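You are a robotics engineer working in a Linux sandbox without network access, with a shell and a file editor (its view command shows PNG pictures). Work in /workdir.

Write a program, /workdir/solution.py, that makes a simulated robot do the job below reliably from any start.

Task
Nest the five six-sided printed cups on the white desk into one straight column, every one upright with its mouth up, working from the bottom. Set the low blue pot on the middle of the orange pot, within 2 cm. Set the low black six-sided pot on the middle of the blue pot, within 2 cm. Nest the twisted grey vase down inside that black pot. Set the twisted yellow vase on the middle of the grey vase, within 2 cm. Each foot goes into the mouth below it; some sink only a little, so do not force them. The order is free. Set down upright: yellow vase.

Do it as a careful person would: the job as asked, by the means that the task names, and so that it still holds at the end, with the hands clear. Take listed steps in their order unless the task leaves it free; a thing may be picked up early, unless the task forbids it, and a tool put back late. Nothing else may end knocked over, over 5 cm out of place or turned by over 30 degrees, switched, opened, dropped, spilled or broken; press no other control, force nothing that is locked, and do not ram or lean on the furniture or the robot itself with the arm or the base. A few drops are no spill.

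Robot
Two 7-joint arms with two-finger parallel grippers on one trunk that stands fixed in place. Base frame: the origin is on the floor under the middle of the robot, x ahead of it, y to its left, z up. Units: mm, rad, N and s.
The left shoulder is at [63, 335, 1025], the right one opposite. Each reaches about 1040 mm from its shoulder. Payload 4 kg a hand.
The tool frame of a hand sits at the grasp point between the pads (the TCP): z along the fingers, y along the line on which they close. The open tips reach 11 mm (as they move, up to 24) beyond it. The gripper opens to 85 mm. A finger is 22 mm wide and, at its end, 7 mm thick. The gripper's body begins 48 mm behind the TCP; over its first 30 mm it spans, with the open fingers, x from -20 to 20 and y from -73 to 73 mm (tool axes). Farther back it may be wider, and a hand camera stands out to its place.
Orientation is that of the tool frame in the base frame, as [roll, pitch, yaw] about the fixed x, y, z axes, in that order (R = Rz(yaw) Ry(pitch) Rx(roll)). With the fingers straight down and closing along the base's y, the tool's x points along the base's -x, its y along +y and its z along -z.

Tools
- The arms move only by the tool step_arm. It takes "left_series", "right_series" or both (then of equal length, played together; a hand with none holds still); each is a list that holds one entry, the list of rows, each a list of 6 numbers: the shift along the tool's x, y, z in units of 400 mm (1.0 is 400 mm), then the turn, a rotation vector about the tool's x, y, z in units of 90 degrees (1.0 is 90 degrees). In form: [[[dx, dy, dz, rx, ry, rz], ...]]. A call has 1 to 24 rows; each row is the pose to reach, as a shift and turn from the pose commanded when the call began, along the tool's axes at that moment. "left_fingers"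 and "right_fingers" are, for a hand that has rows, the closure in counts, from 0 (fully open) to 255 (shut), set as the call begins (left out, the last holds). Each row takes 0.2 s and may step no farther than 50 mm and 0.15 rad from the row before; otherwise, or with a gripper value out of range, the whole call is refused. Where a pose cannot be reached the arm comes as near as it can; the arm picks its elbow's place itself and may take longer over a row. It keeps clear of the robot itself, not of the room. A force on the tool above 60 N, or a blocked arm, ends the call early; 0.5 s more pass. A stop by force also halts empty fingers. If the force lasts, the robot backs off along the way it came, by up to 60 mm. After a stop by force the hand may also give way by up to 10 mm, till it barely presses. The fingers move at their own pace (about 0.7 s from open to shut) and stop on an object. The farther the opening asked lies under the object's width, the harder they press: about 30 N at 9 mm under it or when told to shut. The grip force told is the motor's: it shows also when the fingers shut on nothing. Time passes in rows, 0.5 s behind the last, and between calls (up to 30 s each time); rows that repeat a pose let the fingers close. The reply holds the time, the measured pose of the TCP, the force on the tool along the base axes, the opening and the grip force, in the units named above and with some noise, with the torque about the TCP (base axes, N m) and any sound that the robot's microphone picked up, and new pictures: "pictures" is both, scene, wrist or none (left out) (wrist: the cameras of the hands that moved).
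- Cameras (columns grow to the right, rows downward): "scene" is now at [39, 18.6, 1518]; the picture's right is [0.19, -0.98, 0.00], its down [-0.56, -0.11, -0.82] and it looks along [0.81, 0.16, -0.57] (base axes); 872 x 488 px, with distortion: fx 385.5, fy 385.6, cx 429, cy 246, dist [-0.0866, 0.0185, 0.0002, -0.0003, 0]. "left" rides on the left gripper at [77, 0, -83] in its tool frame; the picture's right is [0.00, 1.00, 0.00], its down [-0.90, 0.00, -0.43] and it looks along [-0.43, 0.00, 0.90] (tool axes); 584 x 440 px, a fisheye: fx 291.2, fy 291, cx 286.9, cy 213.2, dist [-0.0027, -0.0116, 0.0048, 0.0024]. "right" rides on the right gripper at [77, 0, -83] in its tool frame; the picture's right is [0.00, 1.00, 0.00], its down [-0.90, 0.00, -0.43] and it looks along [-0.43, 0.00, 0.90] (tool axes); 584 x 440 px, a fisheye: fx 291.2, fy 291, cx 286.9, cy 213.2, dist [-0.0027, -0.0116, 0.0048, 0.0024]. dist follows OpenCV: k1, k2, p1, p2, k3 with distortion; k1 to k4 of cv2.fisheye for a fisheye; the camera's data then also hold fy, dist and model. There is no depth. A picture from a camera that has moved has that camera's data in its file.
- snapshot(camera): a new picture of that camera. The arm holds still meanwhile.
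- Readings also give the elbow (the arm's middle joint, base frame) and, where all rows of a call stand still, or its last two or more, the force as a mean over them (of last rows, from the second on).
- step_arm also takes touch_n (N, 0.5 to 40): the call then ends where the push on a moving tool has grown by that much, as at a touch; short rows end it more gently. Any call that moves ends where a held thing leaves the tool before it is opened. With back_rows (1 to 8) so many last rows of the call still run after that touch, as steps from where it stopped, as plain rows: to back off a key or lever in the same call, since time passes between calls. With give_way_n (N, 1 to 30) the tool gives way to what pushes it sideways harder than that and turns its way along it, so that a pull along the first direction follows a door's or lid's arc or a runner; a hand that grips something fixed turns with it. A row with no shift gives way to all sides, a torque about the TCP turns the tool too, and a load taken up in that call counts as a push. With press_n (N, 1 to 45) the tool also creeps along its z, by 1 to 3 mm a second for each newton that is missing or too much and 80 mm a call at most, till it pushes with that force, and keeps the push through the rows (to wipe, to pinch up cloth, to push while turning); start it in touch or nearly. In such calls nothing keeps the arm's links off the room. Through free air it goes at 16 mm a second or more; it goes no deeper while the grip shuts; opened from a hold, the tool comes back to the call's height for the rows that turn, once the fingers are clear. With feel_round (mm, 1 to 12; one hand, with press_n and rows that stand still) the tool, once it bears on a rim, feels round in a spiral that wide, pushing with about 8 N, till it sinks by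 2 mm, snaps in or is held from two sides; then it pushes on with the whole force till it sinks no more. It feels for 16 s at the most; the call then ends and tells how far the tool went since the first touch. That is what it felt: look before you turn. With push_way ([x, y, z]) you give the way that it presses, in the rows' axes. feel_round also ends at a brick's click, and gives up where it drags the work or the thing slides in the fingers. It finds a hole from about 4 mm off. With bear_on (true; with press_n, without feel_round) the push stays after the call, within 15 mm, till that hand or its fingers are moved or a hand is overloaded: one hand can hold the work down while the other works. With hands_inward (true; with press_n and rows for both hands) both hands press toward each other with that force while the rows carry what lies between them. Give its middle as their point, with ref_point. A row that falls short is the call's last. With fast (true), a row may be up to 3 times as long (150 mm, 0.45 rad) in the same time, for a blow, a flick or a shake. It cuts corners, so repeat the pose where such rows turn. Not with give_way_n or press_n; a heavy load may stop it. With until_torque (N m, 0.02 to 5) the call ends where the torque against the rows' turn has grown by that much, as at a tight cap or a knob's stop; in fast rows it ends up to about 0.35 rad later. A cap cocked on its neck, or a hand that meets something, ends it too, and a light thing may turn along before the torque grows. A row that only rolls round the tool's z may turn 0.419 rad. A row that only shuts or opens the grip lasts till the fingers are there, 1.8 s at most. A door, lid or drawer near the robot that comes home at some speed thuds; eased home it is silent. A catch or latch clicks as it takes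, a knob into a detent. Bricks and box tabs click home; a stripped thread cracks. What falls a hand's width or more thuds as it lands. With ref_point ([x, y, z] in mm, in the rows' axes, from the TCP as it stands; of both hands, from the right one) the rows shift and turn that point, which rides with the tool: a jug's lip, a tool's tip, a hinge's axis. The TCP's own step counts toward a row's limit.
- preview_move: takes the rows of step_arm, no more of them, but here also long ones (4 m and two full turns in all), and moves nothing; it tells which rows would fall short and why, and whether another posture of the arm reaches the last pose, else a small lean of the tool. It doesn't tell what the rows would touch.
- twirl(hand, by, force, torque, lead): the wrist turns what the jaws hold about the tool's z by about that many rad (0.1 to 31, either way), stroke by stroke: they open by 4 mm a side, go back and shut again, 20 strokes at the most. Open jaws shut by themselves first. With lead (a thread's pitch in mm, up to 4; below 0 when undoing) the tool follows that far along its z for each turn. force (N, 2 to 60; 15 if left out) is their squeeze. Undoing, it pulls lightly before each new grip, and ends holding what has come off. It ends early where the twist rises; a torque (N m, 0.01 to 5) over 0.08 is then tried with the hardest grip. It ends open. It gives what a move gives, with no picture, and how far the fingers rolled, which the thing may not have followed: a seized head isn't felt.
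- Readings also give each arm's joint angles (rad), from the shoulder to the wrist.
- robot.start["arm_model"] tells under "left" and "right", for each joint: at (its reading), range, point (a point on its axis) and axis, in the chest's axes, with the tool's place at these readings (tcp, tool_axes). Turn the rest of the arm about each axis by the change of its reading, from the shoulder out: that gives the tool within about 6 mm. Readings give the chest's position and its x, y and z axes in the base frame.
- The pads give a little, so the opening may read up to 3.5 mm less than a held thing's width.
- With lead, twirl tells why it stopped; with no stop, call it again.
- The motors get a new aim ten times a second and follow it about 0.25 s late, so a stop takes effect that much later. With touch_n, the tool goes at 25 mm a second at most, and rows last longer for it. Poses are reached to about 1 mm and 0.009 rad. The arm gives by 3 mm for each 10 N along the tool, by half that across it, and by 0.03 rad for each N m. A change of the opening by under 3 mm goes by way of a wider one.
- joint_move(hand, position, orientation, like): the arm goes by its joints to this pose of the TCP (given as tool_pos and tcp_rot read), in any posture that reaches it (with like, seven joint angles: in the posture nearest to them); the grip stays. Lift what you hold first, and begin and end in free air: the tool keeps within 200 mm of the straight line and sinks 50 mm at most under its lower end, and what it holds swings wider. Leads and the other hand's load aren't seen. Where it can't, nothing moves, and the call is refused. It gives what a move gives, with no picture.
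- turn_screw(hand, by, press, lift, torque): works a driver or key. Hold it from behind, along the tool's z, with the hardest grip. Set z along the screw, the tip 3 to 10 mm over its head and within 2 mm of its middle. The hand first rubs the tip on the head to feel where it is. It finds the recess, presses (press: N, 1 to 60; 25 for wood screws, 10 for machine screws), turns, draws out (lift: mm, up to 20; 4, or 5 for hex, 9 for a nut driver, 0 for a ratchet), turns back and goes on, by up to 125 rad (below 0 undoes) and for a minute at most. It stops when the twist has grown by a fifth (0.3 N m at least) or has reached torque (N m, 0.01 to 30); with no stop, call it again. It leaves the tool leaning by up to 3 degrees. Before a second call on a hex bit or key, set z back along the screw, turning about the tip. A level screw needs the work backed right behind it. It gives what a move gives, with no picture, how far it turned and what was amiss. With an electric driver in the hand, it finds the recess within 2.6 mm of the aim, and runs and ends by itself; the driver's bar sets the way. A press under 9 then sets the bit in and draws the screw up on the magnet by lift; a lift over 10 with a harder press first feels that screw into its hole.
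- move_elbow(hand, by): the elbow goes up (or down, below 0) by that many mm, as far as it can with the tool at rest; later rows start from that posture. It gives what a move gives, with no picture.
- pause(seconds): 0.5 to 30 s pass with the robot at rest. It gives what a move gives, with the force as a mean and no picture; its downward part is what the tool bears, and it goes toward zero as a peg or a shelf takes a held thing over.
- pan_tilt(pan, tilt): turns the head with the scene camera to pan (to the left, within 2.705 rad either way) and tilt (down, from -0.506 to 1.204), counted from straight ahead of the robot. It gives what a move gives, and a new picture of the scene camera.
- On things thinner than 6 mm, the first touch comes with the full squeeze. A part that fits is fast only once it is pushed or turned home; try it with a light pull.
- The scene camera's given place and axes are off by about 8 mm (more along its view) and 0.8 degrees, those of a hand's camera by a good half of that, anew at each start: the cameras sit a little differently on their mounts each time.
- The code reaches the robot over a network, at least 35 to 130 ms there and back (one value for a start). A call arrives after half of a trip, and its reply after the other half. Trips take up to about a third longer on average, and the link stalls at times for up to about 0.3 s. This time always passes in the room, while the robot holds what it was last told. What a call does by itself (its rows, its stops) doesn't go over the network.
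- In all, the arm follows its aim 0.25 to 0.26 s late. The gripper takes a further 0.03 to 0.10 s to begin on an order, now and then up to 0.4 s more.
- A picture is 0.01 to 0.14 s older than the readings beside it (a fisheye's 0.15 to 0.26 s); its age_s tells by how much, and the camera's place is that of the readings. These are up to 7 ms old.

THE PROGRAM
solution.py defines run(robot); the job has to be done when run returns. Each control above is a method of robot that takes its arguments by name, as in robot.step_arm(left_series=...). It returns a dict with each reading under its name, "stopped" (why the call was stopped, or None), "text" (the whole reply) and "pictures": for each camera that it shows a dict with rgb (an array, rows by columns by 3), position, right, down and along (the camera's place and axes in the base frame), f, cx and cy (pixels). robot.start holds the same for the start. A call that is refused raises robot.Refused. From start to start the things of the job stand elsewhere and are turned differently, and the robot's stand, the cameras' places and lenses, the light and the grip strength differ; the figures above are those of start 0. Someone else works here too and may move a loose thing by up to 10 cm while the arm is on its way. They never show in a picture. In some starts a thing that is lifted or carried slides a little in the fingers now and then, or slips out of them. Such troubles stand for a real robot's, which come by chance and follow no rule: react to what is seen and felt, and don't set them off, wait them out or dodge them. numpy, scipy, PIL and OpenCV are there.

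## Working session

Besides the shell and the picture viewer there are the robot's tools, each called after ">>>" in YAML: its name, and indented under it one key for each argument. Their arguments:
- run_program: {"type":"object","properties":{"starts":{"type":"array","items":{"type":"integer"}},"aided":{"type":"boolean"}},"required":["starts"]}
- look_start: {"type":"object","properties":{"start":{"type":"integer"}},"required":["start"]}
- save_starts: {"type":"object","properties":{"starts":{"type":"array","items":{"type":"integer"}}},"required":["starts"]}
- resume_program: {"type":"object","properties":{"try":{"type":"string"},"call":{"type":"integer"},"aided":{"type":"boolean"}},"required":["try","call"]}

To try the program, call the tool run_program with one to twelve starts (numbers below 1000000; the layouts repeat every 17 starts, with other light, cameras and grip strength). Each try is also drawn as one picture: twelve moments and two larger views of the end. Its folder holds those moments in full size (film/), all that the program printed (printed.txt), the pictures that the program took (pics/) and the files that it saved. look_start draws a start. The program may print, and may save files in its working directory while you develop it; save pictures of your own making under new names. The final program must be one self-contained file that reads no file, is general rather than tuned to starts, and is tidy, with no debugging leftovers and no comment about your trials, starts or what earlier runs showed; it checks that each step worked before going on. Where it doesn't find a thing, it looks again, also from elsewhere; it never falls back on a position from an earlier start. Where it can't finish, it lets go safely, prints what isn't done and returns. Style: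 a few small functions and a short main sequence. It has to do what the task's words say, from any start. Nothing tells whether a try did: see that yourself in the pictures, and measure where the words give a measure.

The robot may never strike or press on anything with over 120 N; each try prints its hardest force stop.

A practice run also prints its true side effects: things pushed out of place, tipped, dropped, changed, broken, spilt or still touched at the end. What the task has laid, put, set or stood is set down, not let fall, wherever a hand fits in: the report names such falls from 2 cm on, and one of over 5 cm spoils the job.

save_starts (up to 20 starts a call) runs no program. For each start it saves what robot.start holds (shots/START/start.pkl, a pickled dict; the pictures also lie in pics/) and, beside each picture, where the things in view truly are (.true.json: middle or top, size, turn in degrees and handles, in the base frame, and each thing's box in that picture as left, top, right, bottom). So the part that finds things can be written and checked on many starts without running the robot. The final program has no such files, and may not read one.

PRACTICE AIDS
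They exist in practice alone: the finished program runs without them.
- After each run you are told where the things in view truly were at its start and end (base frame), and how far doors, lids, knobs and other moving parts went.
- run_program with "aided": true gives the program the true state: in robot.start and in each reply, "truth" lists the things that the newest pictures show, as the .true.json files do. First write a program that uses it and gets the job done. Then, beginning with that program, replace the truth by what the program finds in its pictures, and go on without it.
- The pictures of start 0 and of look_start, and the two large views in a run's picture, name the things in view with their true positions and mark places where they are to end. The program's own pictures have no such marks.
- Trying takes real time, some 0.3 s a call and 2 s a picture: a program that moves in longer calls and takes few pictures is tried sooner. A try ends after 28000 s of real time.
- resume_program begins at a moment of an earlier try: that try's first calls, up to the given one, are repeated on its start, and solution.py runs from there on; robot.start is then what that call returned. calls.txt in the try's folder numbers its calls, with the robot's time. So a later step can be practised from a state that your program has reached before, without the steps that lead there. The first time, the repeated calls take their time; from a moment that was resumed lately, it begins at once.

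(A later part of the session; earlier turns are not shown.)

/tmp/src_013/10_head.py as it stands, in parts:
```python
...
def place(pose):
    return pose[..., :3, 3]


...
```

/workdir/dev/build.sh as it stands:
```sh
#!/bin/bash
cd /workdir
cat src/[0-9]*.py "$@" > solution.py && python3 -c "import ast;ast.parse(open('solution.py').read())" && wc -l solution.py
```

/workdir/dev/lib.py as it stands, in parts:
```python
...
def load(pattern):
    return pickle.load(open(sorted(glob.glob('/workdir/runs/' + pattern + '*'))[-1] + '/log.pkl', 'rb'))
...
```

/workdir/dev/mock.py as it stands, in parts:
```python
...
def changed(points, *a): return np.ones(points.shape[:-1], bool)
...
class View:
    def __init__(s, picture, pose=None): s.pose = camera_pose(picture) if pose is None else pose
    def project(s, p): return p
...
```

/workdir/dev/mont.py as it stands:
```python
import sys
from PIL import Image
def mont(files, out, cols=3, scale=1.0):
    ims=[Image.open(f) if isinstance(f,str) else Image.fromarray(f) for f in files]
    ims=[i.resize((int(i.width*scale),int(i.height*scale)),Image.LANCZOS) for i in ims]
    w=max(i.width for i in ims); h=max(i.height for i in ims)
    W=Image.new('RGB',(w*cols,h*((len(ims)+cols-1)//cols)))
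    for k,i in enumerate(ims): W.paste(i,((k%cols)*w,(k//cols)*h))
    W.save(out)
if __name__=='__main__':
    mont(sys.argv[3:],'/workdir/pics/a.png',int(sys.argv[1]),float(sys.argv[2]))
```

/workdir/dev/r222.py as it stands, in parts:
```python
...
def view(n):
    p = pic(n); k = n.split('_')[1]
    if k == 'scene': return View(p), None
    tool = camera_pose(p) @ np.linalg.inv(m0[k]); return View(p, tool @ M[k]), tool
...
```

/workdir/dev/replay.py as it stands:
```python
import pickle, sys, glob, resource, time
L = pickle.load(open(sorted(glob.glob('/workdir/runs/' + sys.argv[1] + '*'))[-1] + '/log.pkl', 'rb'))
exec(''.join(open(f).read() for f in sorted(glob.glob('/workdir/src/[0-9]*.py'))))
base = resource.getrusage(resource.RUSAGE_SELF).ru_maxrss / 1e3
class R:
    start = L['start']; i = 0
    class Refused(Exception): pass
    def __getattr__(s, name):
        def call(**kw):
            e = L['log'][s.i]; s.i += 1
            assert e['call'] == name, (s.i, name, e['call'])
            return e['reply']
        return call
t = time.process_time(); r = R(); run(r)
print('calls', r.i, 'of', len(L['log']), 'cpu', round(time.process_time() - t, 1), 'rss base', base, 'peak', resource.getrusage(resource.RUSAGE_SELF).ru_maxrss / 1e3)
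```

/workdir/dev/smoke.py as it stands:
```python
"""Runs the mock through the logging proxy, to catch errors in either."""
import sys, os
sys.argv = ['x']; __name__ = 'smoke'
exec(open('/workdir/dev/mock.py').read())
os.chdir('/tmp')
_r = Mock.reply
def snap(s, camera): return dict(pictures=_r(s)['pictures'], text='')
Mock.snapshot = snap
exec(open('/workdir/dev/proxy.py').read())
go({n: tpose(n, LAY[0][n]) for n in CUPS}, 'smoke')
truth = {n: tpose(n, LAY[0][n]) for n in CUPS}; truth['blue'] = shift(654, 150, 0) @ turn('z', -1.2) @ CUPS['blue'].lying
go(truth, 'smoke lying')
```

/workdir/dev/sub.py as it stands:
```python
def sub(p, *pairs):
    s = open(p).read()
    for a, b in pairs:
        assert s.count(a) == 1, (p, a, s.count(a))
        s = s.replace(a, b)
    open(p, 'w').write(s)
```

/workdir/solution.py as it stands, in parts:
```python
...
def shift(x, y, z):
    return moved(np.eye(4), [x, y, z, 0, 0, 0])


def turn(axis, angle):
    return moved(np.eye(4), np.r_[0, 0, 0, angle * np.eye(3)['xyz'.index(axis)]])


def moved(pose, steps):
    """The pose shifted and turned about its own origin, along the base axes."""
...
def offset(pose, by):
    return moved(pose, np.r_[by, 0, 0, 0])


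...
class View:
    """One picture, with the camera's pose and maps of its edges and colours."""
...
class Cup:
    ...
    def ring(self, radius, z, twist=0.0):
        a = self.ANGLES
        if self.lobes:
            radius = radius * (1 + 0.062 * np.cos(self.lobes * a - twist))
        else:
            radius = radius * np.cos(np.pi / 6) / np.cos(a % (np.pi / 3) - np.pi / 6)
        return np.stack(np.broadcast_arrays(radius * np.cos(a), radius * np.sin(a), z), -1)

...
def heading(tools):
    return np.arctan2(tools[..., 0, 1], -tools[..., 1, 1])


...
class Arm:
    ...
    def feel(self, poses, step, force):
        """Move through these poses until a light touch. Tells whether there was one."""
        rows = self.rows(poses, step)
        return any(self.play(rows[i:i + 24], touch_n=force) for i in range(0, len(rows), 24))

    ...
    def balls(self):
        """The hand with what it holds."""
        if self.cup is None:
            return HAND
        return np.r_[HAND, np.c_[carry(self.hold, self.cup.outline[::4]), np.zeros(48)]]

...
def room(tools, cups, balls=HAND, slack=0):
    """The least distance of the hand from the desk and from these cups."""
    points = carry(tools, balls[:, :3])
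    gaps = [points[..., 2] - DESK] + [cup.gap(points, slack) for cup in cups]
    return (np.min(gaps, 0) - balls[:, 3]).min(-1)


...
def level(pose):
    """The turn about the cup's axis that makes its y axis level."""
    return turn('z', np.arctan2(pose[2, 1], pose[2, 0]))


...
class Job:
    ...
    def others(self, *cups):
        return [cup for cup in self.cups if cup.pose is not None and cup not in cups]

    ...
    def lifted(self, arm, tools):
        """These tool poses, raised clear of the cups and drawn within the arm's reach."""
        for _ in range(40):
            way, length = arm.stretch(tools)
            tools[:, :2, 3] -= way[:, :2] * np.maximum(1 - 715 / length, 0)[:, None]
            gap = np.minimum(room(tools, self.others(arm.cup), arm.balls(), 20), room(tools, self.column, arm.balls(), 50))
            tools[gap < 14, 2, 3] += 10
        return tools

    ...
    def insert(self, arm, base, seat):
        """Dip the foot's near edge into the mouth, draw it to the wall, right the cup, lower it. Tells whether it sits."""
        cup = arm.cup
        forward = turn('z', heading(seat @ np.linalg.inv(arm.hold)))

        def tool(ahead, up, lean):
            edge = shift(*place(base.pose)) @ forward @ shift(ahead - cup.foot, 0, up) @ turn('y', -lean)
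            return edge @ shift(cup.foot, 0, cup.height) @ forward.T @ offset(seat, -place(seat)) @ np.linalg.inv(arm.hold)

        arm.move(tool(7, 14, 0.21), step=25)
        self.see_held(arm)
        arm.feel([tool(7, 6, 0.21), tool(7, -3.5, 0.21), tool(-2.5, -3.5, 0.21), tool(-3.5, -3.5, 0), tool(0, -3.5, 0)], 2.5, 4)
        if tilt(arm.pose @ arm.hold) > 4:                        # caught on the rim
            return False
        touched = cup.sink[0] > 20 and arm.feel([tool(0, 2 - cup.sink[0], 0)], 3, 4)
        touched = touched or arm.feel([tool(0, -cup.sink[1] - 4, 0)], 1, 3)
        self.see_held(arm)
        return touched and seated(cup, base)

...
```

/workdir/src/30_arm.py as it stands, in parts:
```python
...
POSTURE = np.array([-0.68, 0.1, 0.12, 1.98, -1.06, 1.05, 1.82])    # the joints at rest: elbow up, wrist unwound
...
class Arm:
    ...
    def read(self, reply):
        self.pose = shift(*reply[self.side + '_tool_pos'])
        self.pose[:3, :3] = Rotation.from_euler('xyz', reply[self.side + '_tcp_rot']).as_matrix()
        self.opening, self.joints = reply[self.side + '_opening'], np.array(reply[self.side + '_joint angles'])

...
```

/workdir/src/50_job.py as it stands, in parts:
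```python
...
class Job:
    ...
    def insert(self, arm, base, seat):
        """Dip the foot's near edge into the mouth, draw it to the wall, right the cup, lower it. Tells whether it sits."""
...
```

```bash
cd /workdir; python3 dev/j1.py 020_start242 58 66 | cut -c1-200; python3 - <<'E'
exec(open('/workdir/dev/lib.py').read())
L = load('020_start242'); log = L['log']
for i in list(range(53, 66)) + [436, 437, 438, 439]:
    e = log[i]; r = e['reply']
    print(i + 1, e['call'], e['fn'], {k: np.round(r[k + '_joint angles'], 2).tolist() for k in ('left', 'right')} if 'left_joint angles' in r else '', r.get('t'))
print(L['start']['arm_model']['left']['range'])
E
grep -l 'no way there' runs/*/printed.txt; cat dev/j1.py
```

```text
58 ['play', 'move'] r 17 [ 742. -128.  969.] hd 4 lean 29 roll -0.00 [ 0.58  0.72  0.48  1.23 -0.3   0.77 -0.06] 
60 ['play', 'move'] r 7 [733. -18. 972.] hd 4 lean 29 roll 0.00 [ 0.76  0.83  0.56  1.03 -0.28  0.9  -0.27] 
62 ['play', 'move'] r 19 [ 499. -452. 1098.] hd 26 lean 52 roll -0.00 [-0.67  0.1   0.15  1.98 -1.07  1.05  1.84] 
63 ['play', 'move'] l 19 [819.  23. 953.] hd -17 lean 45 roll -0.00 [ 0.63  0.87  0.45  1.17 -0.6   0.4   0.3 ] 
65 ['play', 'move'] l 7 [869.   8. 892.] hd -18 lean 43 roll -0.03 [ 0.6   1.09  0.53  0.89 -0.63  0.51  0.24] 
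54 step_arm ['call', 'play', 'move'] {'left': [-0.99, 0.11, -0.21, 1.96, -1.03, 1.0, 1.79], 'right': [-0.54, 0.09, 0.27, 1.98, -1.07, 1.05, 1.82]} 123.3
55 pan_tilt ['call', 'survey', '_survey'] {'left': [-0.99, 0.11, -0.21, 1.96, -1.03, 1.0, 1.79], 'right': [-0.54, 0.09, 0.27, 1.98, -1.07, 1.05, 1.82]} 124.4
56 snapshot ['call', 'look', 'survey']  None
57 snapshot ['call', 'look', 'survey']  None
58 step_arm ['call', 'play', 'move'] {'left': [-0.99, 0.11, -0.21, 1.96, -1.03, 1.0, 1.79], 'right': [0.58, 0.72, 0.48, 1.23, -0.3, 0.77, -0.06]} 132.7
59 snapshot ['call', 'look', 'close_views']  None
60 step_arm ['call', 'play', 'move'] {'left': [-0.99, 0.11, -0.21, 1.96, -1.03, 1.0, 1.79], 'right': [0.76, 0.83, 0.56, 1.03, -0.28, 0.9, -0.27]} 134.8
61 snapshot ['call', 'look', 'close_views']  None
62 step_arm ['call', 'play', 'move'] {'left': [-0.99, 0.11, -0.21, 1.96, -1.03, 1.0, 1.79], 'right': [-0.66, 0.1, 0.16, 1.98, -1.07, 1.05, 1.84]} 142.8
63 step_arm ['call', 'play', 'move'] {'left': [0.63, 0.87, 0.45, 1.17, -0.6, 0.4, 0.3], 'right': [-0.66, 0.1, 0.16, 1.98, -1.07, 1.05, 1.84]} 147.3
64 snapshot ['call', 'look', 'check']  None
65 step_arm ['call', 'play', 'move'] {'left': [0.6, 1.09, 0.53, 0.89, -0.63, 0.51, 0.24], 'right': [-0.66, 0.1, 0.16, 1.98, -1.07, 1.05, 1.84]} 149.8
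66 snapshot ['call', 'look', 'check']  None
437 step_arm ['call', 'play', 'move'] {'left': [-0.53, 0.09, 0.29, 1.99, -1.07, 1.05, 1.82], 'right': [-0.51, 0.88, 0.16, 1.47, -1.5, 0.46, 1.73]} 1033.7
438 snapshot ['call', 'look', 'check']  None
439 step_arm ['call', 'play', '<genexpr>'] {'left': [-0.53, 0.09, 0.29, 1.99, -1.07, 1.05, 1.82], 'right': [-0.52, 0.96, 0.11, 1.5, -1.82, 0.42, 2.03]} 1037.8
440 step_arm ['call', 'play', 'move'] {'left': [-0.53, 0.09, 0.29, 1.99, -1.07, 1.05, 1.82], 'right': [-0.68, 0.1, 0.14, 1.98, -1.06, 1.05, 1.83]} 1042.0
[[-3.05433, 3.05433], [-2.19911, 2.19911], [-3.05433, 3.05433], [0.03491, 2.53073], [-3.05433, 3.05433], [-2.04204, 2.04204], [-3.05433, 3.05433]]
runs/005_start20/printed.txt
runs/020_start242/printed.txt
exec(open('/workdir/dev/lib.py').read())
L = load(sys.argv[1])
for i in range(int(sys.argv[2]), int(sys.argv[3])+1):
    e = L['log'][i-1]
    if e['call'] != 'step_arm': continue
    r, kw = e['reply'], e['kw']; side = 'left' if 'left_series' in kw else 'right'
    T = rpose(r, side)
    print(i, e['fn'][1:], side[0], len(kw[side+'_series'][0]), place(T).round(), 'hd %.0f lean %.0f roll %.2f' % (np.degrees(heading(T)), np.degrees(leaning(T)), T[2,1]), np.array(r[side+'_joint angles']), r['text'].split('\n')[0][:200] if len(sys.argv) > 4 else '')
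```

```bash
cd /workdir; python3 - <<'E'
import sys; sys.path.insert(0,'dev')
from sub import sub
import glob
sub(glob.glob('src/10_*')[0], ("import cv2\n", "from contextlib import suppress\n\nimport cv2\n"))
sub(glob.glob('src/30_*')[0],
('''        """At rest, bring the joints back to their usual posture if they have wandered from it."""
        if np.abs(self.joints - POSTURE).max() > 1:
            angles = Rotation.from_matrix(self.rest[:3, :3]).as_euler('xyz')
            self.read(self.robot.joint_move(hand=self.side, position=place(self.rest).tolist(),
                                            orientation=angles.tolist(), like=POSTURE.tolist()))
            self.aim = self.rest
''','''        """At rest, bring wandered joints back to their usual posture, if the robot finds a way."""
        angles = Rotation.from_matrix(self.rest[:3, :3]).as_euler('xyz')
        for _ in range(2):
            if np.abs(self.joints - POSTURE).max() > 1:
                with suppress(self.robot.Refused):
                    self.read(self.robot.joint_move(hand=self.side, position=place(self.rest).tolist(),
                                                    orientation=angles.tolist(), like=POSTURE.tolist()))
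                    self.aim = self.pose
'''))
E
sed -i 's/                    self.aim = self.pose\n//' src/30_*; grep -n -A10 'def unwind' src/30_*; grep -n -A3 'def parked' src/30_*
python3 - <<'E'
exec(open('/workdir/dev/lib.py').read())
m=[]
for f in sorted(glob.glob('/workdir/runs/02*/log.pkl')):
    for e in pickle.load(open(f, 'rb'))['log']:
        if e['call'] == 'joint_move': m.append(np.array(e['reply'][e['kw']['hand'] + '_tool_pos']) - e['kw']['position'])
print(np.abs(m).max(0))
E
```

```text
99:    def unwind(self):
100-        """At rest, bring wandered joints back to their usual posture, if the robot finds a way."""
101-        angles = Rotation.from_matrix(self.rest[:3, :3]).as_euler('xyz')
102-        for _ in range(2):
103-            if np.abs(self.joints - POSTURE).max() > 1:
104-                with suppress(self.robot.Refused):
105-                    self.read(self.robot.joint_move(hand=self.side, position=place(self.rest).tolist(),
106-                                                    orientation=angles.tolist(), like=POSTURE.tolist()))
107-                    self.aim = self.pose
108-
109-    def balls(self):
115:    def parked(self):
116-        return np.linalg.norm(place(self.aim) - place(self.rest)) < 10
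117-
118-    def stretch(self, tools):
[0.5 0.6 0.5]
```

```bash
cd /workdir; sed -i '107s/self.aim = self.pose/self.aim = self.rest/' src/30_*; dev/build.sh dev/proxy.py; python3 dev/smoke.py | tail -3; python3 dev/mock.py lying 4 | tail -4; python3 dev/replay.py 018_start221 2>&1 | tail -3; rm -rf runs/00[1-6]_* runs/00[89]_*; dev/build.sh dev/x3.py dev/proxy.py
```

```text
900 solution.py
smoke  OK 53 st652 0s  4
smoke lying  OK 69 st700 1s l:blu t81 L-6>t0 L75 5
0 blue [654. 150.] h-68  OK 69 st701 1s l:blu t81 L-6>t0 L75 5
1 black [ 686. -416.] h91  OK 73 st671 1s r:bla t81 L-6>t0 L75 5
2 grey [ 638. -170.] h-5  OK 66 st712 0s r:gre t84 L-9>t0 L75 5
3 yellow [618. 117.] h15  OK 66 st722 0s l:yel t86 L-11>t0 L75 5
the left arm stopped: stopped in row 11 (left hand): the held thing left the tool; the commanded pose is now the measured one
calls 120 of 120 cpu 29.1 rss base 134.06 peak 727.484
929 solution.py
```

>>> run_program:
  starts: [251,252,253,254,255,256]
  aided: true

```text
start 251: the program ran to its end; ended at 359 s after 185 calls; force stops 0; side effects: none; picture: runs/021_start251/film.png
truly, at the start (base frame, mm): printed pot middle [661.0, 123.0, 817.0], turned 173.0 degrees; printed pot middle [592.0, -66.0, 817.0], turned 113.0 degrees; printed pot middle [660.0, -343.0, 817.0], turned -98.0 degrees; printed vase middle [680.0, 286.0, 829.0], turned -7.0 degrees; printed vase middle [789.0, 112.0, 843.0], turned 145.0 degrees
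truly, at the end (base frame, mm): printed pot middle [594.0, -62.0, 862.0], turned 161.0 degrees; printed pot middle [593.0, -63.0, 817.0], turned 116.0 degrees; printed pot middle [594.0, -62.0, 906.0], turned -34.0 degrees; printed vase middle [594.0, -61.0, 921.0], turned 11.0 degrees; printed vase middle [594.0, -61.0, 998.0], turned 124.0 degrees

start 252: the program ran to its end; ended at 407 s after 198 calls; force stops 0; side effects: none; picture: runs/021_start252/film.png
truly, at the start (base frame, mm): printed pot middle [874.0, 134.0, 817.0], turned 30.0 degrees; printed pot middle [701.0, 104.0, 817.0], turned 166.0 degrees; printed pot middle [703.0, -398.0, 817.0], turned 125.0 degrees; printed vase middle [743.0, 269.0, 829.0], turned 139.0 degrees; printed vase middle [888.0, 1.0, 843.0], turned 19.0 degrees
truly, at the end (base frame, mm): printed pot middle [702.0, 104.0, 862.0], turned 62.0 degrees; printed pot middle [702.0, 104.0, 817.0], turned 167.0 degrees; printed pot middle [702.0, 104.0, 906.0], turned 167.0 degrees; printed vase middle [702.0, 104.0, 921.0], turned 33.0 degrees; printed vase middle [702.0, 103.0, 1000.0], turned 28.0 degrees
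the grey cup has slipped out

start 253: the program ran to its end; ended at 312 s after 159 calls; force stops 0; side effects: none; picture: runs/021_start253/film.png
truly, at the start (base frame, mm): printed pot middle [770.0, -31.0, 817.0], turned -3.0 degrees; printed pot middle [627.0, -90.0, 817.0], turned -68.0 degrees; printed pot middle [625.0, -257.0, 817.0], turned -172.0 degrees; printed vase middle [670.0, 263.0, 829.0], turned -72.0 degrees; printed vase middle [710.0, 113.0, 843.0], turned 134.0 degrees
truly, at the end (base frame, mm): printed pot middle [626.0, -90.0, 862.0], turned -53.0 degrees; printed pot middle [626.0, -90.0, 817.0], turned -68.0 degrees; printed pot middle [625.0, -90.0, 906.0], turned -98.0 degrees; printed vase middle [625.0, -90.0, 921.0], turned -111.0 degrees; printed vase middle [626.0, -90.0, 998.0], turned 122.0 degrees

start 254: the program ran to its end; ended at 385 s after 186 calls; force stops 0; side effects: none; picture: runs/021_start254/film.png
truly, at the start (base frame, mm): printed pot middle [661.0, 36.0, 817.0], turned 130.0 degrees; printed pot middle [783.0, -55.0, 817.0], turned -152.0 degrees; printed pot middle [745.0, -264.0, 817.0], turned -92.0 degrees; printed vase middle [768.0, 271.0, 829.0], turned -99.0 degrees; printed vase middle [815.0, 59.0, 843.0], turned -168.0 degrees
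truly, at the end (base frame, mm): printed pot middle [784.0, -56.0, 862.0], turned 133.0 degrees; printed pot middle [784.0, -56.0, 817.0], turned -152.0 degrees; printed pot middle [784.0, -56.0, 906.0], turned -62.0 degrees; printed vase middle [784.0, -56.0, 921.0], turned -45.0 degrees; printed vase middle [784.0, -56.0, 998.0], turned -157.0 degrees

start 255: the program ran to its end; ended at 390 s after 198 calls; force stops 0; side effects: none; picture: runs/021_start255/film.png
truly, at the start (base frame, mm): printed pot middle [650.0, 21.0, 817.0], turned 30.0 degrees; printed pot middle [794.0, -74.0, 817.0], turned -33.0 degrees; printed pot middle [674.0, -270.0, 817.0], turned 1.0 degrees; printed vase middle [735.0, 294.0, 829.0], turned 18.0 degrees; printed vase middle [783.0, 83.0, 843.0], turned 21.0 degrees
truly, at the end (base frame, mm): printed pot middle [797.0, -72.0, 862.0], turned 13.0 degrees; printed pot middle [796.0, -72.0, 817.0], turned -32.0 degrees; printed pot middle [798.0, -71.0, 906.0], turned 28.0 degrees; printed vase middle [798.0, -71.0, 921.0], turned -17.0 degrees; printed vase middle [799.0, -71.0, 997.0], turned -8.0 degrees
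the grey cup has moved

start 256: the program ran to its end; ended at 380 s after 186 calls; force stops 0; side effects: none; picture: runs/021_start256/film.png
truly, at the start (base frame, mm): printed pot middle [850.0, 9.0, 817.0], turned -86.0 degrees; printed pot middle [741.0, -180.0, 817.0], turned -51.0 degrees; printed pot middle [711.0, -331.0, 817.0], turned 61.0 degrees; printed vase middle [728.0, 275.0, 829.0], turned 46.0 degrees; printed vase middle [872.0, -84.0, 843.0], turned -2.0 degrees
truly, at the end (base frame, mm): printed pot middle [742.0, -178.0, 862.0], turned -95.0 degrees; printed pot middle [741.0, -179.0, 817.0], turned -50.0 degrees; printed pot middle [742.0, -178.0, 906.0], turned 100.0 degrees; printed vase middle [742.0, -178.0, 921.0], turned 26.0 degrees; printed vase middle [742.0, -177.0, 998.0], turned 5.0 degrees
```

```bash
cd /workdir; python3 - <<'E'
import sys; sys.path.insert(0,'dev')
from sub import sub
import glob
sub(glob.glob('src/50_*')[0], ("self.first_views = self.views\n", "self.first_views = [View(view.lens, view.pose) for view in self.views]\n"))
E
python3 dev/replay.py 018_start221 | tail -1; python3 dev/ev.py 021 trouble,insert | grep -E 'trouble|FAILED|no touch'; dev/build.sh; python3 -m pyflakes solution.py 2>&1 | head; awk 'length>125{print FILENAME": "FNR": "length}' solution.py; grep -n -i -E 'truth|pickle|open\(|debug|start [0-9]|trial|print\(' solution.py; grep -n '#' solution.py | cut -c1-150; tail -5 solution.py | cat -A | cut -c1-90; sed -n '/^class Job/,/def close_views/p' solution.py; grep -n -B3 -A1 '^# ---' solution.py | cut -c1-60
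```

```text
calls 120 of 120 cpu 29.1 rss base 134.148 peak 562.956
33 78.6 trouble the left arm stopped: stopped in row 10 (left hand): the held thing left the tool; the commanded pose is now the measured one
121 250.4 trouble the grey cup has slipped out
32 72.3 trouble the left arm finds no place to set the blue cup down
117 234.9 trouble the grey cup has moved
844 solution.py
python3.13: No module named pyflakes
solution.py: 460: 128
solution.py: 655: 132
solution.py: 669: 127
solution.py: 745: 128
829:            print(trouble)
844:        print(f'not done: the {cup.name} cup is not in the column')
14:# ---------------------------------------------------------------- poses (4 x 4, mm)
49:# ---------------------------------------------------------------- seeing
51:SURE = 0.43                                        # the least score at which a cup counts as seen
52:RESTING = np.array([4, 4, 0, 0, 0, 0.35])          # doubt (mm, rad) about a cup that stands level
53:LYING = np.array([4, 4, 0, 0.2, 0.2, 0.2])         # ... about one that lies on the desk
54:LEANING = np.array([5, 5, 6, 0.2, 0.2, 0.2])       # ... about one that rests on something else
55:LOOSE = np.array([3, 3, 3, 0.08, 0.08, 0.12])      # ... about one that was seen just before
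218:                     for z in (0, -self.height))                 # a ring seen edge-on counts for little
333:# ---------------------------------------------------------------- the arms
335:POSTURE = np.array([-0.68, 0.1, 0.12, 1.98, -1.06, 1.05, 1.82])    # the joints at rest: elbow up, wrist unwound
466:# ---------------------------------------------------------------- planning
468:# The open hand and the forearm as balls (x, y, z, radius) in the tool frame.
498:    depth = min(10, cup.height - cup.sink[1] - 23)               # the fingertips stay clear of the mouth below
531:# ---------------------------------------------------------------- the job
552:    # -- looking
646:    # -- choosing places
678:    # -- moving
746:        if tilt(arm.pose @ arm.hold) > 4:                        # caught on the rim
774:            if arm.cup and np.abs(arm.joints).max() > 3:         # a joint at its end
785:    # -- the steps
                break$
            job.attempt(job.advance)$
    job.attempt(job.clear_hands)$
    for cup in job.cups[len(job.column):]:$
        print(f'not done: the {cup.name} cup is not in the column')$
class Job:
    def __init__(self, robot):
        self.robot = robot
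        self.arms = [Arm(robot, 'left'), Arm(robot, 'right')]
        self.cups = make_cups()
        self.column = []
        self.views, self.first_views = [], []
        self.vain_hunts = 0

    def others(self, *cups):
        return [cup for cup in self.cups if cup.pose is not None and cup not in cups]

    # -- looking

    def survey(self):
        """With the hands parked, see where the loose cups are and how much of the column stands."""
        scene = self.robot.pan_tilt(pan=0, tilt=0.75)['pictures']['scene']
        self.views = [View(scene)] + [arm.look() for arm in self.arms]
        for cup in self.cups[len(self.column):]:
            if not cup.lost and (cup.pose is None or agree(cup, cup.pose, self.views)[1] < SURE):
                pose = find_standing(cup, self.views)
                cup.pose, cup.lost = (cup.pose, True) if pose is None else (pose, False)
        if not self.first_views:
            self.first_views = [View(view.lens, view.pose) for view in self.views]
            for cup in self.others():
                cup.first_pose = cup.pose.copy()
        while self.column and not self.stands(self.column[-1]):
            self.column.pop().lost = True
        for cup in self.column:
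            cup.pose[:2, 3] = self.column[-1].pose[:2, 3]

    def stands(self, top):
        """Whether the top of the column is still there, by the survey or else by a closer look."""
        if any(find(top, grid(top.pose, (20, 20), 4), RESTING, view)[1] > 0.5 for view in self.views):
            return True
        pose, score = find(top, grid(top.pose, (120, 120), 4), RESTING, *self.close_views(place(top.pose)))
        if score > SURE:
            top.pose = pose
        return score > SURE

    def close_views(self, point):
11-RNG = np.random.default_rng(0)
12-
13-
14:# -------------------------------------------------------
15-
--
46-    return np.degrees(np.arccos(np.clip(pose[2, 2], -1, 1
47-
48-
49:# -------------------------------------------------------
50-
--
330-    return np.linalg.inv(tool), match(tool[None], 0.5)[0
331-
332-
333:# ------------------------------------------------------
334-
--
463-        return np.where(within, cost + 4 * repeats, np.i
464-
465-
466:# ------------------------------------------------------
467-
--
528-    return tilt(cup.pose) < 6 and np.hypot(x, y) < 10 an
529-
530-
531:# ------------------------------------------------------
532-
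```

```bash
cd /workdir; awk 'length>120{print FNR": "$0}' solution.py
```

```text
231:             top, bottom = self.ring(self.mouth + grow, 0.6 * grow), self.ring(self.foot + grow, -self.height - 0.6 * grow)
460:         cost = swing ** 2 + 2 * (lean - 0.6) ** 2 + 20 * roll ** 2 + np.exp((stretch - 685) / 15) + np.exp((340 - stretch) / 30)
461:         repeats = sum(np.exp(-(((tools - old)[..., :3, :] / [0.5, 0.5, 0.5, 30]) ** 2).sum((-1, -2))) for old in self.tried)
607:         """For each set of points, the share that lies where the cup first stood or where something has changed since."""
655:         ways = [a @ cup.lying @ b @ level(cup.pose).T for a in turns for b in turns] if lying else [a @ cup.standing for a in turns]
669:         steps = np.c_[-away * np.cos(heading(above) + swing), -away * np.sin(heading(above) + swing), np.zeros((len(away), 4))]
685:             gap = np.minimum(room(tools, self.others(arm.cup), arm.balls(), 20), room(tools, self.column, arm.balls(), 50))
735:         """Dip the foot's near edge into the mouth, draw it to the wall, right the cup, lower it. Tells whether it sits."""
741:             return edge @ shift(cup.foot, 0, cup.height) @ forward.T @ offset(seat, -place(seat)) @ np.linalg.inv(arm.hold)
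745:         arm.feel([tool(7, 6, 0.21), tool(7, -3.5, 0.21), tool(-2.5, -3.5, 0.21), tool(-3.5, -3.5, 0), tool(0, -3.5, 0)], 2.5, 4)
```

```bash
cd /workdir; python3 - <<'E'
import sys; sys.path.insert(0,'dev')
from sub import sub
import glob
g=lambda n: glob.glob(f'src/{n}_*')[0]
sub(g(20),
('''            top, bottom = self.ring(self.mouth + grow, 0.6 * grow), self.ring(self.foot + grow, -self.height - 0.6 * grow)
''','''            top = self.ring(self.mouth + grow, 0.6 * grow)
            bottom = self.ring(self.foot + grow, -self.height - 0.6 * grow)
'''))
sub(g(30),
('''        cost = swing ** 2 + 2 * (lean - 0.6) ** 2 + 20 * roll ** 2 + np.exp((stretch - 685) / 15) + np.exp((340 - stretch) / 30)
        repeats = sum(np.exp(-(((tools - old)[..., :3, :] / [0.5, 0.5, 0.5, 30]) ** 2).sum((-1, -2))) for old in self.tried)
''','''        cost = swing ** 2 + 2 * (lean - 0.6) ** 2 + 20 * roll ** 2
        cost += np.exp((stretch - 685) / 15) + np.exp((340 - stretch) / 30)
        repeats = sum(np.exp(-(((tools - old)[..., :3, :] / [0.5, 0.5, 0.5, 30]) ** 2).sum((-1, -2)))
                      for old in self.tried)
'''))
sub(g(50),
('"""For each set of points, the share that lies where the cup first stood or where something has changed since."""',
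 '"""For each set of points, the share that lies where the cup first stood or where things have changed."""'),
('''        ways = [a @ cup.lying @ b @ level(cup.pose).T for a in turns for b in turns] if lying else [a @ cup.standing for a in turns]
''','''        rolls = [cup.lying @ a @ level(cup.pose).T for a in turns] if lying else [cup.standing]
        ways = [a @ roll for a in turns for roll in rolls]
'''),
('''        steps = np.c_[-away * np.cos(heading(above) + swing), -away * np.sin(heading(above) + swing), np.zeros((len(away), 4))]
        tools = moved(above, steps)
''','''        bearing = heading(above) + swing
        tools = moved(above, np.c_[-away * np.cos(bearing), -away * np.sin(bearing), np.zeros((len(away), 4))])
'''),
('''            gap = np.minimum(room(tools, self.others(arm.cup), arm.balls(), 20), room(tools, self.column, arm.balls(), 50))
''','''            gap = np.minimum(room(tools, self.others(arm.cup), balls, 20), room(tools, self.column, balls, 50))
'''),
('''        for _ in range(40):
            way, length''','''        balls = arm.balls()
        for _ in range(40):
            way, length'''),
('''"""Dip the foot's near edge into the mouth, draw it to the wall, right the cup, lower it. Tells whether it sits."""''',
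 '''"""Dip the foot's edge into the mouth, draw it to the wall, right the cup, lower it. Tells whether it sits."""'''),
('''        forward = turn('z', heading(seat @ np.linalg.inv(arm.hold)))
''','''        forward = turn('z', heading(seat @ np.linalg.inv(arm.hold)))
        spin = forward.T @ offset(seat, -place(seat))
'''),
('''            return edge @ shift(cup.foot, 0, cup.height) @ forward.T @ offset(seat, -place(seat)) @ np.linalg.inv(arm.hold)
''','''            return edge @ shift(cup.foot, 0, cup.height) @ spin @ np.linalg.inv(arm.hold)
'''),
('''        arm.feel([tool(7, 6, 0.21), tool(7, -3.5, 0.21), tool(-2.5, -3.5, 0.21), tool(-3.5, -3.5, 0), tool(0, -3.5, 0)], 2.5, 4)
''','''        dip = [(7, 6, 0.21), (7, -3.5, 0.21), (-2.5, -3.5, 0.21), (-3.5, -3.5, 0), (0, -3.5, 0)]
        arm.feel([tool(*point) for point in dip], 2.5, 4)
'''))
sub('dev/replay.py', ("            return e['reply']", """            for k, v in kw.items():
                if k.endswith('series'): assert np.allclose(v, e['kw'][k], atol=1e-5), (s.i, np.abs(np.array(v) - e['kw'][k]).max())
            return e['reply']"""))
E
python3 dev/replay.py 018_start223 | tail -1;  python3 dev/replay.py 018_start227 | tail -1; python3 dev/mock.py lying 6 | tail -6; python3 dev/mock.py up 2 | tail -2; python3 dev/mock.py plain 17 | cut -c1-30 | tr '\n' ';'; dev/build.sh; cp solution.py dev/final_a.py; md5sum solution.py
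```

```text
calls 101 of 101 cpu 24.3 rss base 126.716 peak 468.336
calls 119 of 119 cpu 25.8 rss base 131.376 peak 502.54
851 solution.py
1d05e45688adee8b924d06d16db4c342  solution.pyTraceback (most recent call last):
  File "/workdir/dev/mock.py", line 91, in <module>
    go(truth, label)
    ~~^^^^^^^^^^^^^^
  File "/workdir/dev/mock.py", line 71, in go
    with contextlib.redirect_stdout(buf): run(M)
                                          ~~~^^^
  File "<string>", line 845, in run
  File "<string>", line 834, in attempt
  File "<string>", line 566, in survey
AttributeError: 'View' object has no attribute 'lens'
Traceback (most recent call last):
  File "/workdir/dev/mock.py", line 91, in <module>
    go(truth, label)
    ~~^^^^^^^^^^^^^^
  File "/workdir/dev/mock.py", line 71, in go
    with contextlib.redirect_stdout(buf): run(M)
                                          ~~~^^^
  File "<string>", line 845, in run
  File "<string>", line 834, in attempt
  File "<string>", line 566, in survey
AttributeError: 'View' object has no attribute 'lens'
Traceback (most recent call last):
  File "/workdir/dev/mock.py", line 91, in <module>
    go(truth, label)
    ~~^^^^^^^^^^^^^^
  File "/workdir/dev/mock.py", line 71, in go
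    with contextlib.redirect_stdout(buf): run(M)
                                          ~~~^^^
  File "<string>", line 845, in run
  File "<string>", line 834, in attempt
  File "<string>", line 566, in survey
AttributeError: 'View' object has no attribute 'lens'
```

```bash
cd /workdir; sed -i 's/def __init__(s, picture, pose=None): s.pose = /def __init__(s, picture, pose=None): s.lens = picture; s.pose = /' dev/mock.py; python3 dev/mock.py lying 6 | tail -6; python3 dev/mock.py up 2 | tail -2; python3 dev/mock.py plain 17 | cut -c1-12 | tr '\n' ';'; md5sum solution.py
```

```text
0 blue [654. 150.] h-68  OK 69 st701 1s l:blu t81 L-6>t0 L75 5
1 black [ 686. -416.] h91  OK 73 st671 1s r:bla t81 L-6>t0 L75 5
2 grey [ 638. -170.] h-5  OK 66 st712 0s r:gre t84 L-9>t0 L75 5
3 yellow [618. 117.] h15  OK 66 st722 0s l:yel t86 L-11>t0 L75 5
4 blue [664.  25.] h41  OK 66 st720 0s l:blu t81 L-6>t0 L75 5
5 black [ 603. -115.] h122  OK 66 st648 0s r:bla t81 L-6>t0 L75 5
0 blue [654. 150.] h-68  OK 79 st700 1s l:blu t180 L-25>t81 L74 l:blu t81 L-6>t0 L75 6
1 black [ 686. -416.] h91  OK 84 st705 1s r:bla t180 L-25>t81 L74 r:bla t81 L-6>t0 L75 6
0  OK 53 st6;1  OK 53 st6;2  OK 53 st6;3  OK 53 st6;4  OK 53 st6;5  OK 53 st6;6  OK 54 st6;7  OK 53 st6;8  OK 53 st6;9  OK 53 st6;10  OK 53 st;11  OK 53 st;12  OK 53 st;13  OK 53 st;14  OK 53 st;15  OK 53 st;16  OK 53 st;1d05e45688adee8b924d06d16db4c342  solution.py
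```

>>> run_program:
  starts: [301,302,303,304,305,306,307,308]

```text
start 301: the program ran to its end; ended at 197 s after 109 calls; force stops 0; side effects: none; picture: runs/022_start301/film.png
truly, at the start (base frame, mm): printed pot middle [794.0, -6.0, 817.0], turned -170.0 degrees; printed pot middle [668.0, -163.0, 817.0], turned -176.0 degrees; printed pot middle [686.0, -459.0, 817.0], turned 46.0 degrees; printed vase middle [735.0, 376.0, 829.0], turned -73.0 degrees; printed vase middle [830.0, 156.0, 843.0], turned -118.0 degrees
truly, at the end (base frame, mm): printed pot middle [670.0, -161.0, 862.0], turned -161.0 degrees; printed pot middle [670.0, -162.0, 817.0], turned -176.0 degrees; printed pot middle [670.0, -161.0, 906.0], turned 64.0 degrees; printed vase middle [670.0, -161.0, 921.0], turned -130.0 degrees; printed vase middle [669.0, -161.0, 998.0], turned -151.0 degrees
the blue cup has moved

start 302: the program ran to its end; ended at 205 s after 120 calls; force stops 0; side effects: none; picture: runs/022_start302/film.png
truly, at the start (base frame, mm): printed pot middle [661.0, 123.0, 817.0], turned 173.0 degrees; printed pot middle [592.0, -66.0, 817.0], turned 113.0 degrees; printed pot middle [660.0, -343.0, 817.0], turned -98.0 degrees; printed vase middle [680.0, 286.0, 829.0], turned -7.0 degrees; printed vase middle [789.0, 112.0, 843.0], turned 145.0 degrees
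truly, at the end (base frame, mm): printed pot middle [592.0, -66.0, 862.0], turned 160.0 degrees; printed pot middle [592.0, -66.0, 817.0], turned 115.0 degrees; printed pot middle [592.0, -65.0, 906.0], turned -65.0 degrees; printed vase middle [592.0, -64.0, 921.0], turned -110.0 degrees; printed vase middle [592.0, -63.0, 997.0], turned 139.0 degrees
the left arm stopped: stopped in row 10 (left hand): the held thing left the tool; the commanded pose is now the measured one

start 303: the program ran to its end; ended at 190 s after 102 calls; force stops 0; side effects: none; picture: runs/022_start303/film.png
truly, at the start (base frame, mm): printed pot middle [874.0, 134.0, 817.0], turned 30.0 degrees; printed pot middle [701.0, 104.0, 817.0], turned 166.0 degrees; printed pot middle [703.0, -398.0, 817.0], turned 125.0 degrees; printed vase middle [743.0, 269.0, 829.0], turned 139.0 degrees; printed vase middle [888.0, 1.0, 843.0], turned 19.0 degrees
truly, at the end (base frame, mm): printed pot middle [702.0, 104.0, 862.0], turned 31.0 degrees; printed pot middle [702.0, 104.0, 817.0], turned 166.0 degrees; printed pot middle [703.0, 104.0, 906.0], turned 166.0 degrees; printed vase middle [703.0, 104.0, 921.0], turned 123.0 degrees; printed vase middle [704.0, 104.0, 998.0], turned 26.0 degrees

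start 304: the program ran to its end; ended at 203 s after 111 calls; force stops 0; side effects: none; picture: runs/022_start304/film.png
truly, at the start (base frame, mm): printed pot middle [770.0, -31.0, 817.0], turned -3.0 degrees; printed pot middle [627.0, -90.0, 817.0], turned -68.0 degrees; printed pot middle [625.0, -257.0, 817.0], turned -172.0 degrees; printed vase middle [670.0, 263.0, 829.0], turned -72.0 degrees; printed vase middle [710.0, 113.0, 843.0], turned 134.0 degrees
truly, at the end (base frame, mm): printed pot middle [628.0, -92.0, 862.0], turned -22.0 degrees; printed pot middle [627.0, -92.0, 817.0], turned -67.0 degrees; printed pot middle [629.0, -93.0, 906.0], turned -157.0 degrees; printed vase middle [629.0, -93.0, 921.0], turned -110.0 degrees; printed vase middle [629.0, -93.0, 998.0], turned 122.0 degrees
the grey cup has moved

start 305: the program ran to its end; ended at 178 s after 101 calls; force stops 0; side effects: none; picture: runs/022_start305/film.png
truly, at the start (base frame, mm): printed pot middle [661.0, 36.0, 817.0], turned 130.0 degrees; printed pot middle [783.0, -55.0, 817.0], turned -152.0 degrees; printed pot middle [745.0, -264.0, 817.0], turned -92.0 degrees; printed vase middle [768.0, 271.0, 829.0], turned -99.0 degrees; printed vase middle [815.0, 59.0, 843.0], turned -168.0 degrees
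truly, at the end (base frame, mm): printed pot middle [785.0, -55.0, 862.0], turned 102.0 degrees; printed pot middle [784.0, -55.0, 817.0], turned -153.0 degrees; printed pot middle [785.0, -56.0, 906.0], turned -63.0 degrees; printed vase middle [785.0, -56.0, 921.0], turned -137.0 degrees; printed vase middle [786.0, -56.0, 998.0], turned -158.0 degrees

start 306: the program ran to its end; ended at 194 s after 105 calls; force stops 0; side effects: none; picture: runs/022_start306/film.png
truly, at the start (base frame, mm): printed pot middle [650.0, 21.0, 817.0], turned 30.0 degrees; printed pot middle [794.0, -74.0, 817.0], turned -33.0 degrees; printed pot middle [674.0, -270.0, 817.0], turned 1.0 degrees; printed vase middle [735.0, 294.0, 829.0], turned 18.0 degrees; printed vase middle [783.0, 83.0, 843.0], turned 21.0 degrees
truly, at the end (base frame, mm): printed pot middle [797.0, -75.0, 862.0], turned 14.0 degrees; printed pot middle [796.0, -74.0, 817.0], turned -31.0 degrees; printed pot middle [798.0, -75.0, 906.0], turned 29.0 degrees; printed vase middle [798.0, -75.0, 921.0], turned -15.0 degrees; printed vase middle [798.0, -75.0, 999.0], turned 8.0 degrees

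start 307: the program ran to its end; ended at 181 s after 100 calls; force stops 0; side effects: none; picture: runs/022_start307/film.png
truly, at the start (base frame, mm): printed pot middle [850.0, 9.0, 817.0], turned -86.0 degrees; printed pot middle [741.0, -180.0, 817.0], turned -51.0 degrees; printed pot middle [711.0, -331.0, 817.0], turned 61.0 degrees; printed vase middle [728.0, 275.0, 829.0], turned 46.0 degrees; printed vase middle [872.0, -84.0, 843.0], turned -2.0 degrees
truly, at the end (base frame, mm): printed pot middle [742.0, -180.0, 862.0], turned -94.0 degrees; printed pot middle [742.0, -180.0, 817.0], turned -49.0 degrees; printed pot middle [743.0, -180.0, 906.0], turned 71.0 degrees; printed vase middle [743.0, -180.0, 921.0], turned 27.0 degrees; printed vase middle [744.0, -180.0, 998.0], turned 5.0 degrees

start 308: the program ran to its end; ended at 196 s after 108 calls; force stops 0; side effects: none; picture: runs/022_start308/film.png
truly, at the start (base frame, mm): printed pot middle [787.0, -26.0, 817.0], turned -98.0 degrees; printed pot middle [650.0, -60.0, 817.0], turned -121.0 degrees; printed pot middle [704.0, -319.0, 817.0], turned -88.0 degrees; printed vase middle [660.0, 228.0, 829.0], turned 19.0 degrees; printed vase middle [852.0, 85.0, 843.0], turned 16.0 degrees
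truly, at the end (base frame, mm): printed pot middle [647.0, -57.0, 862.0], turned -105.0 degrees; printed pot middle [646.0, -57.0, 817.0], turned -120.0 degrees; printed pot middle [647.0, -57.0, 906.0], turned -60.0 degrees; printed vase middle [647.0, -57.0, 921.0], turned -14.0 degrees; printed vase middle [647.0, -57.0, 997.0], turned -5.0 degrees
```

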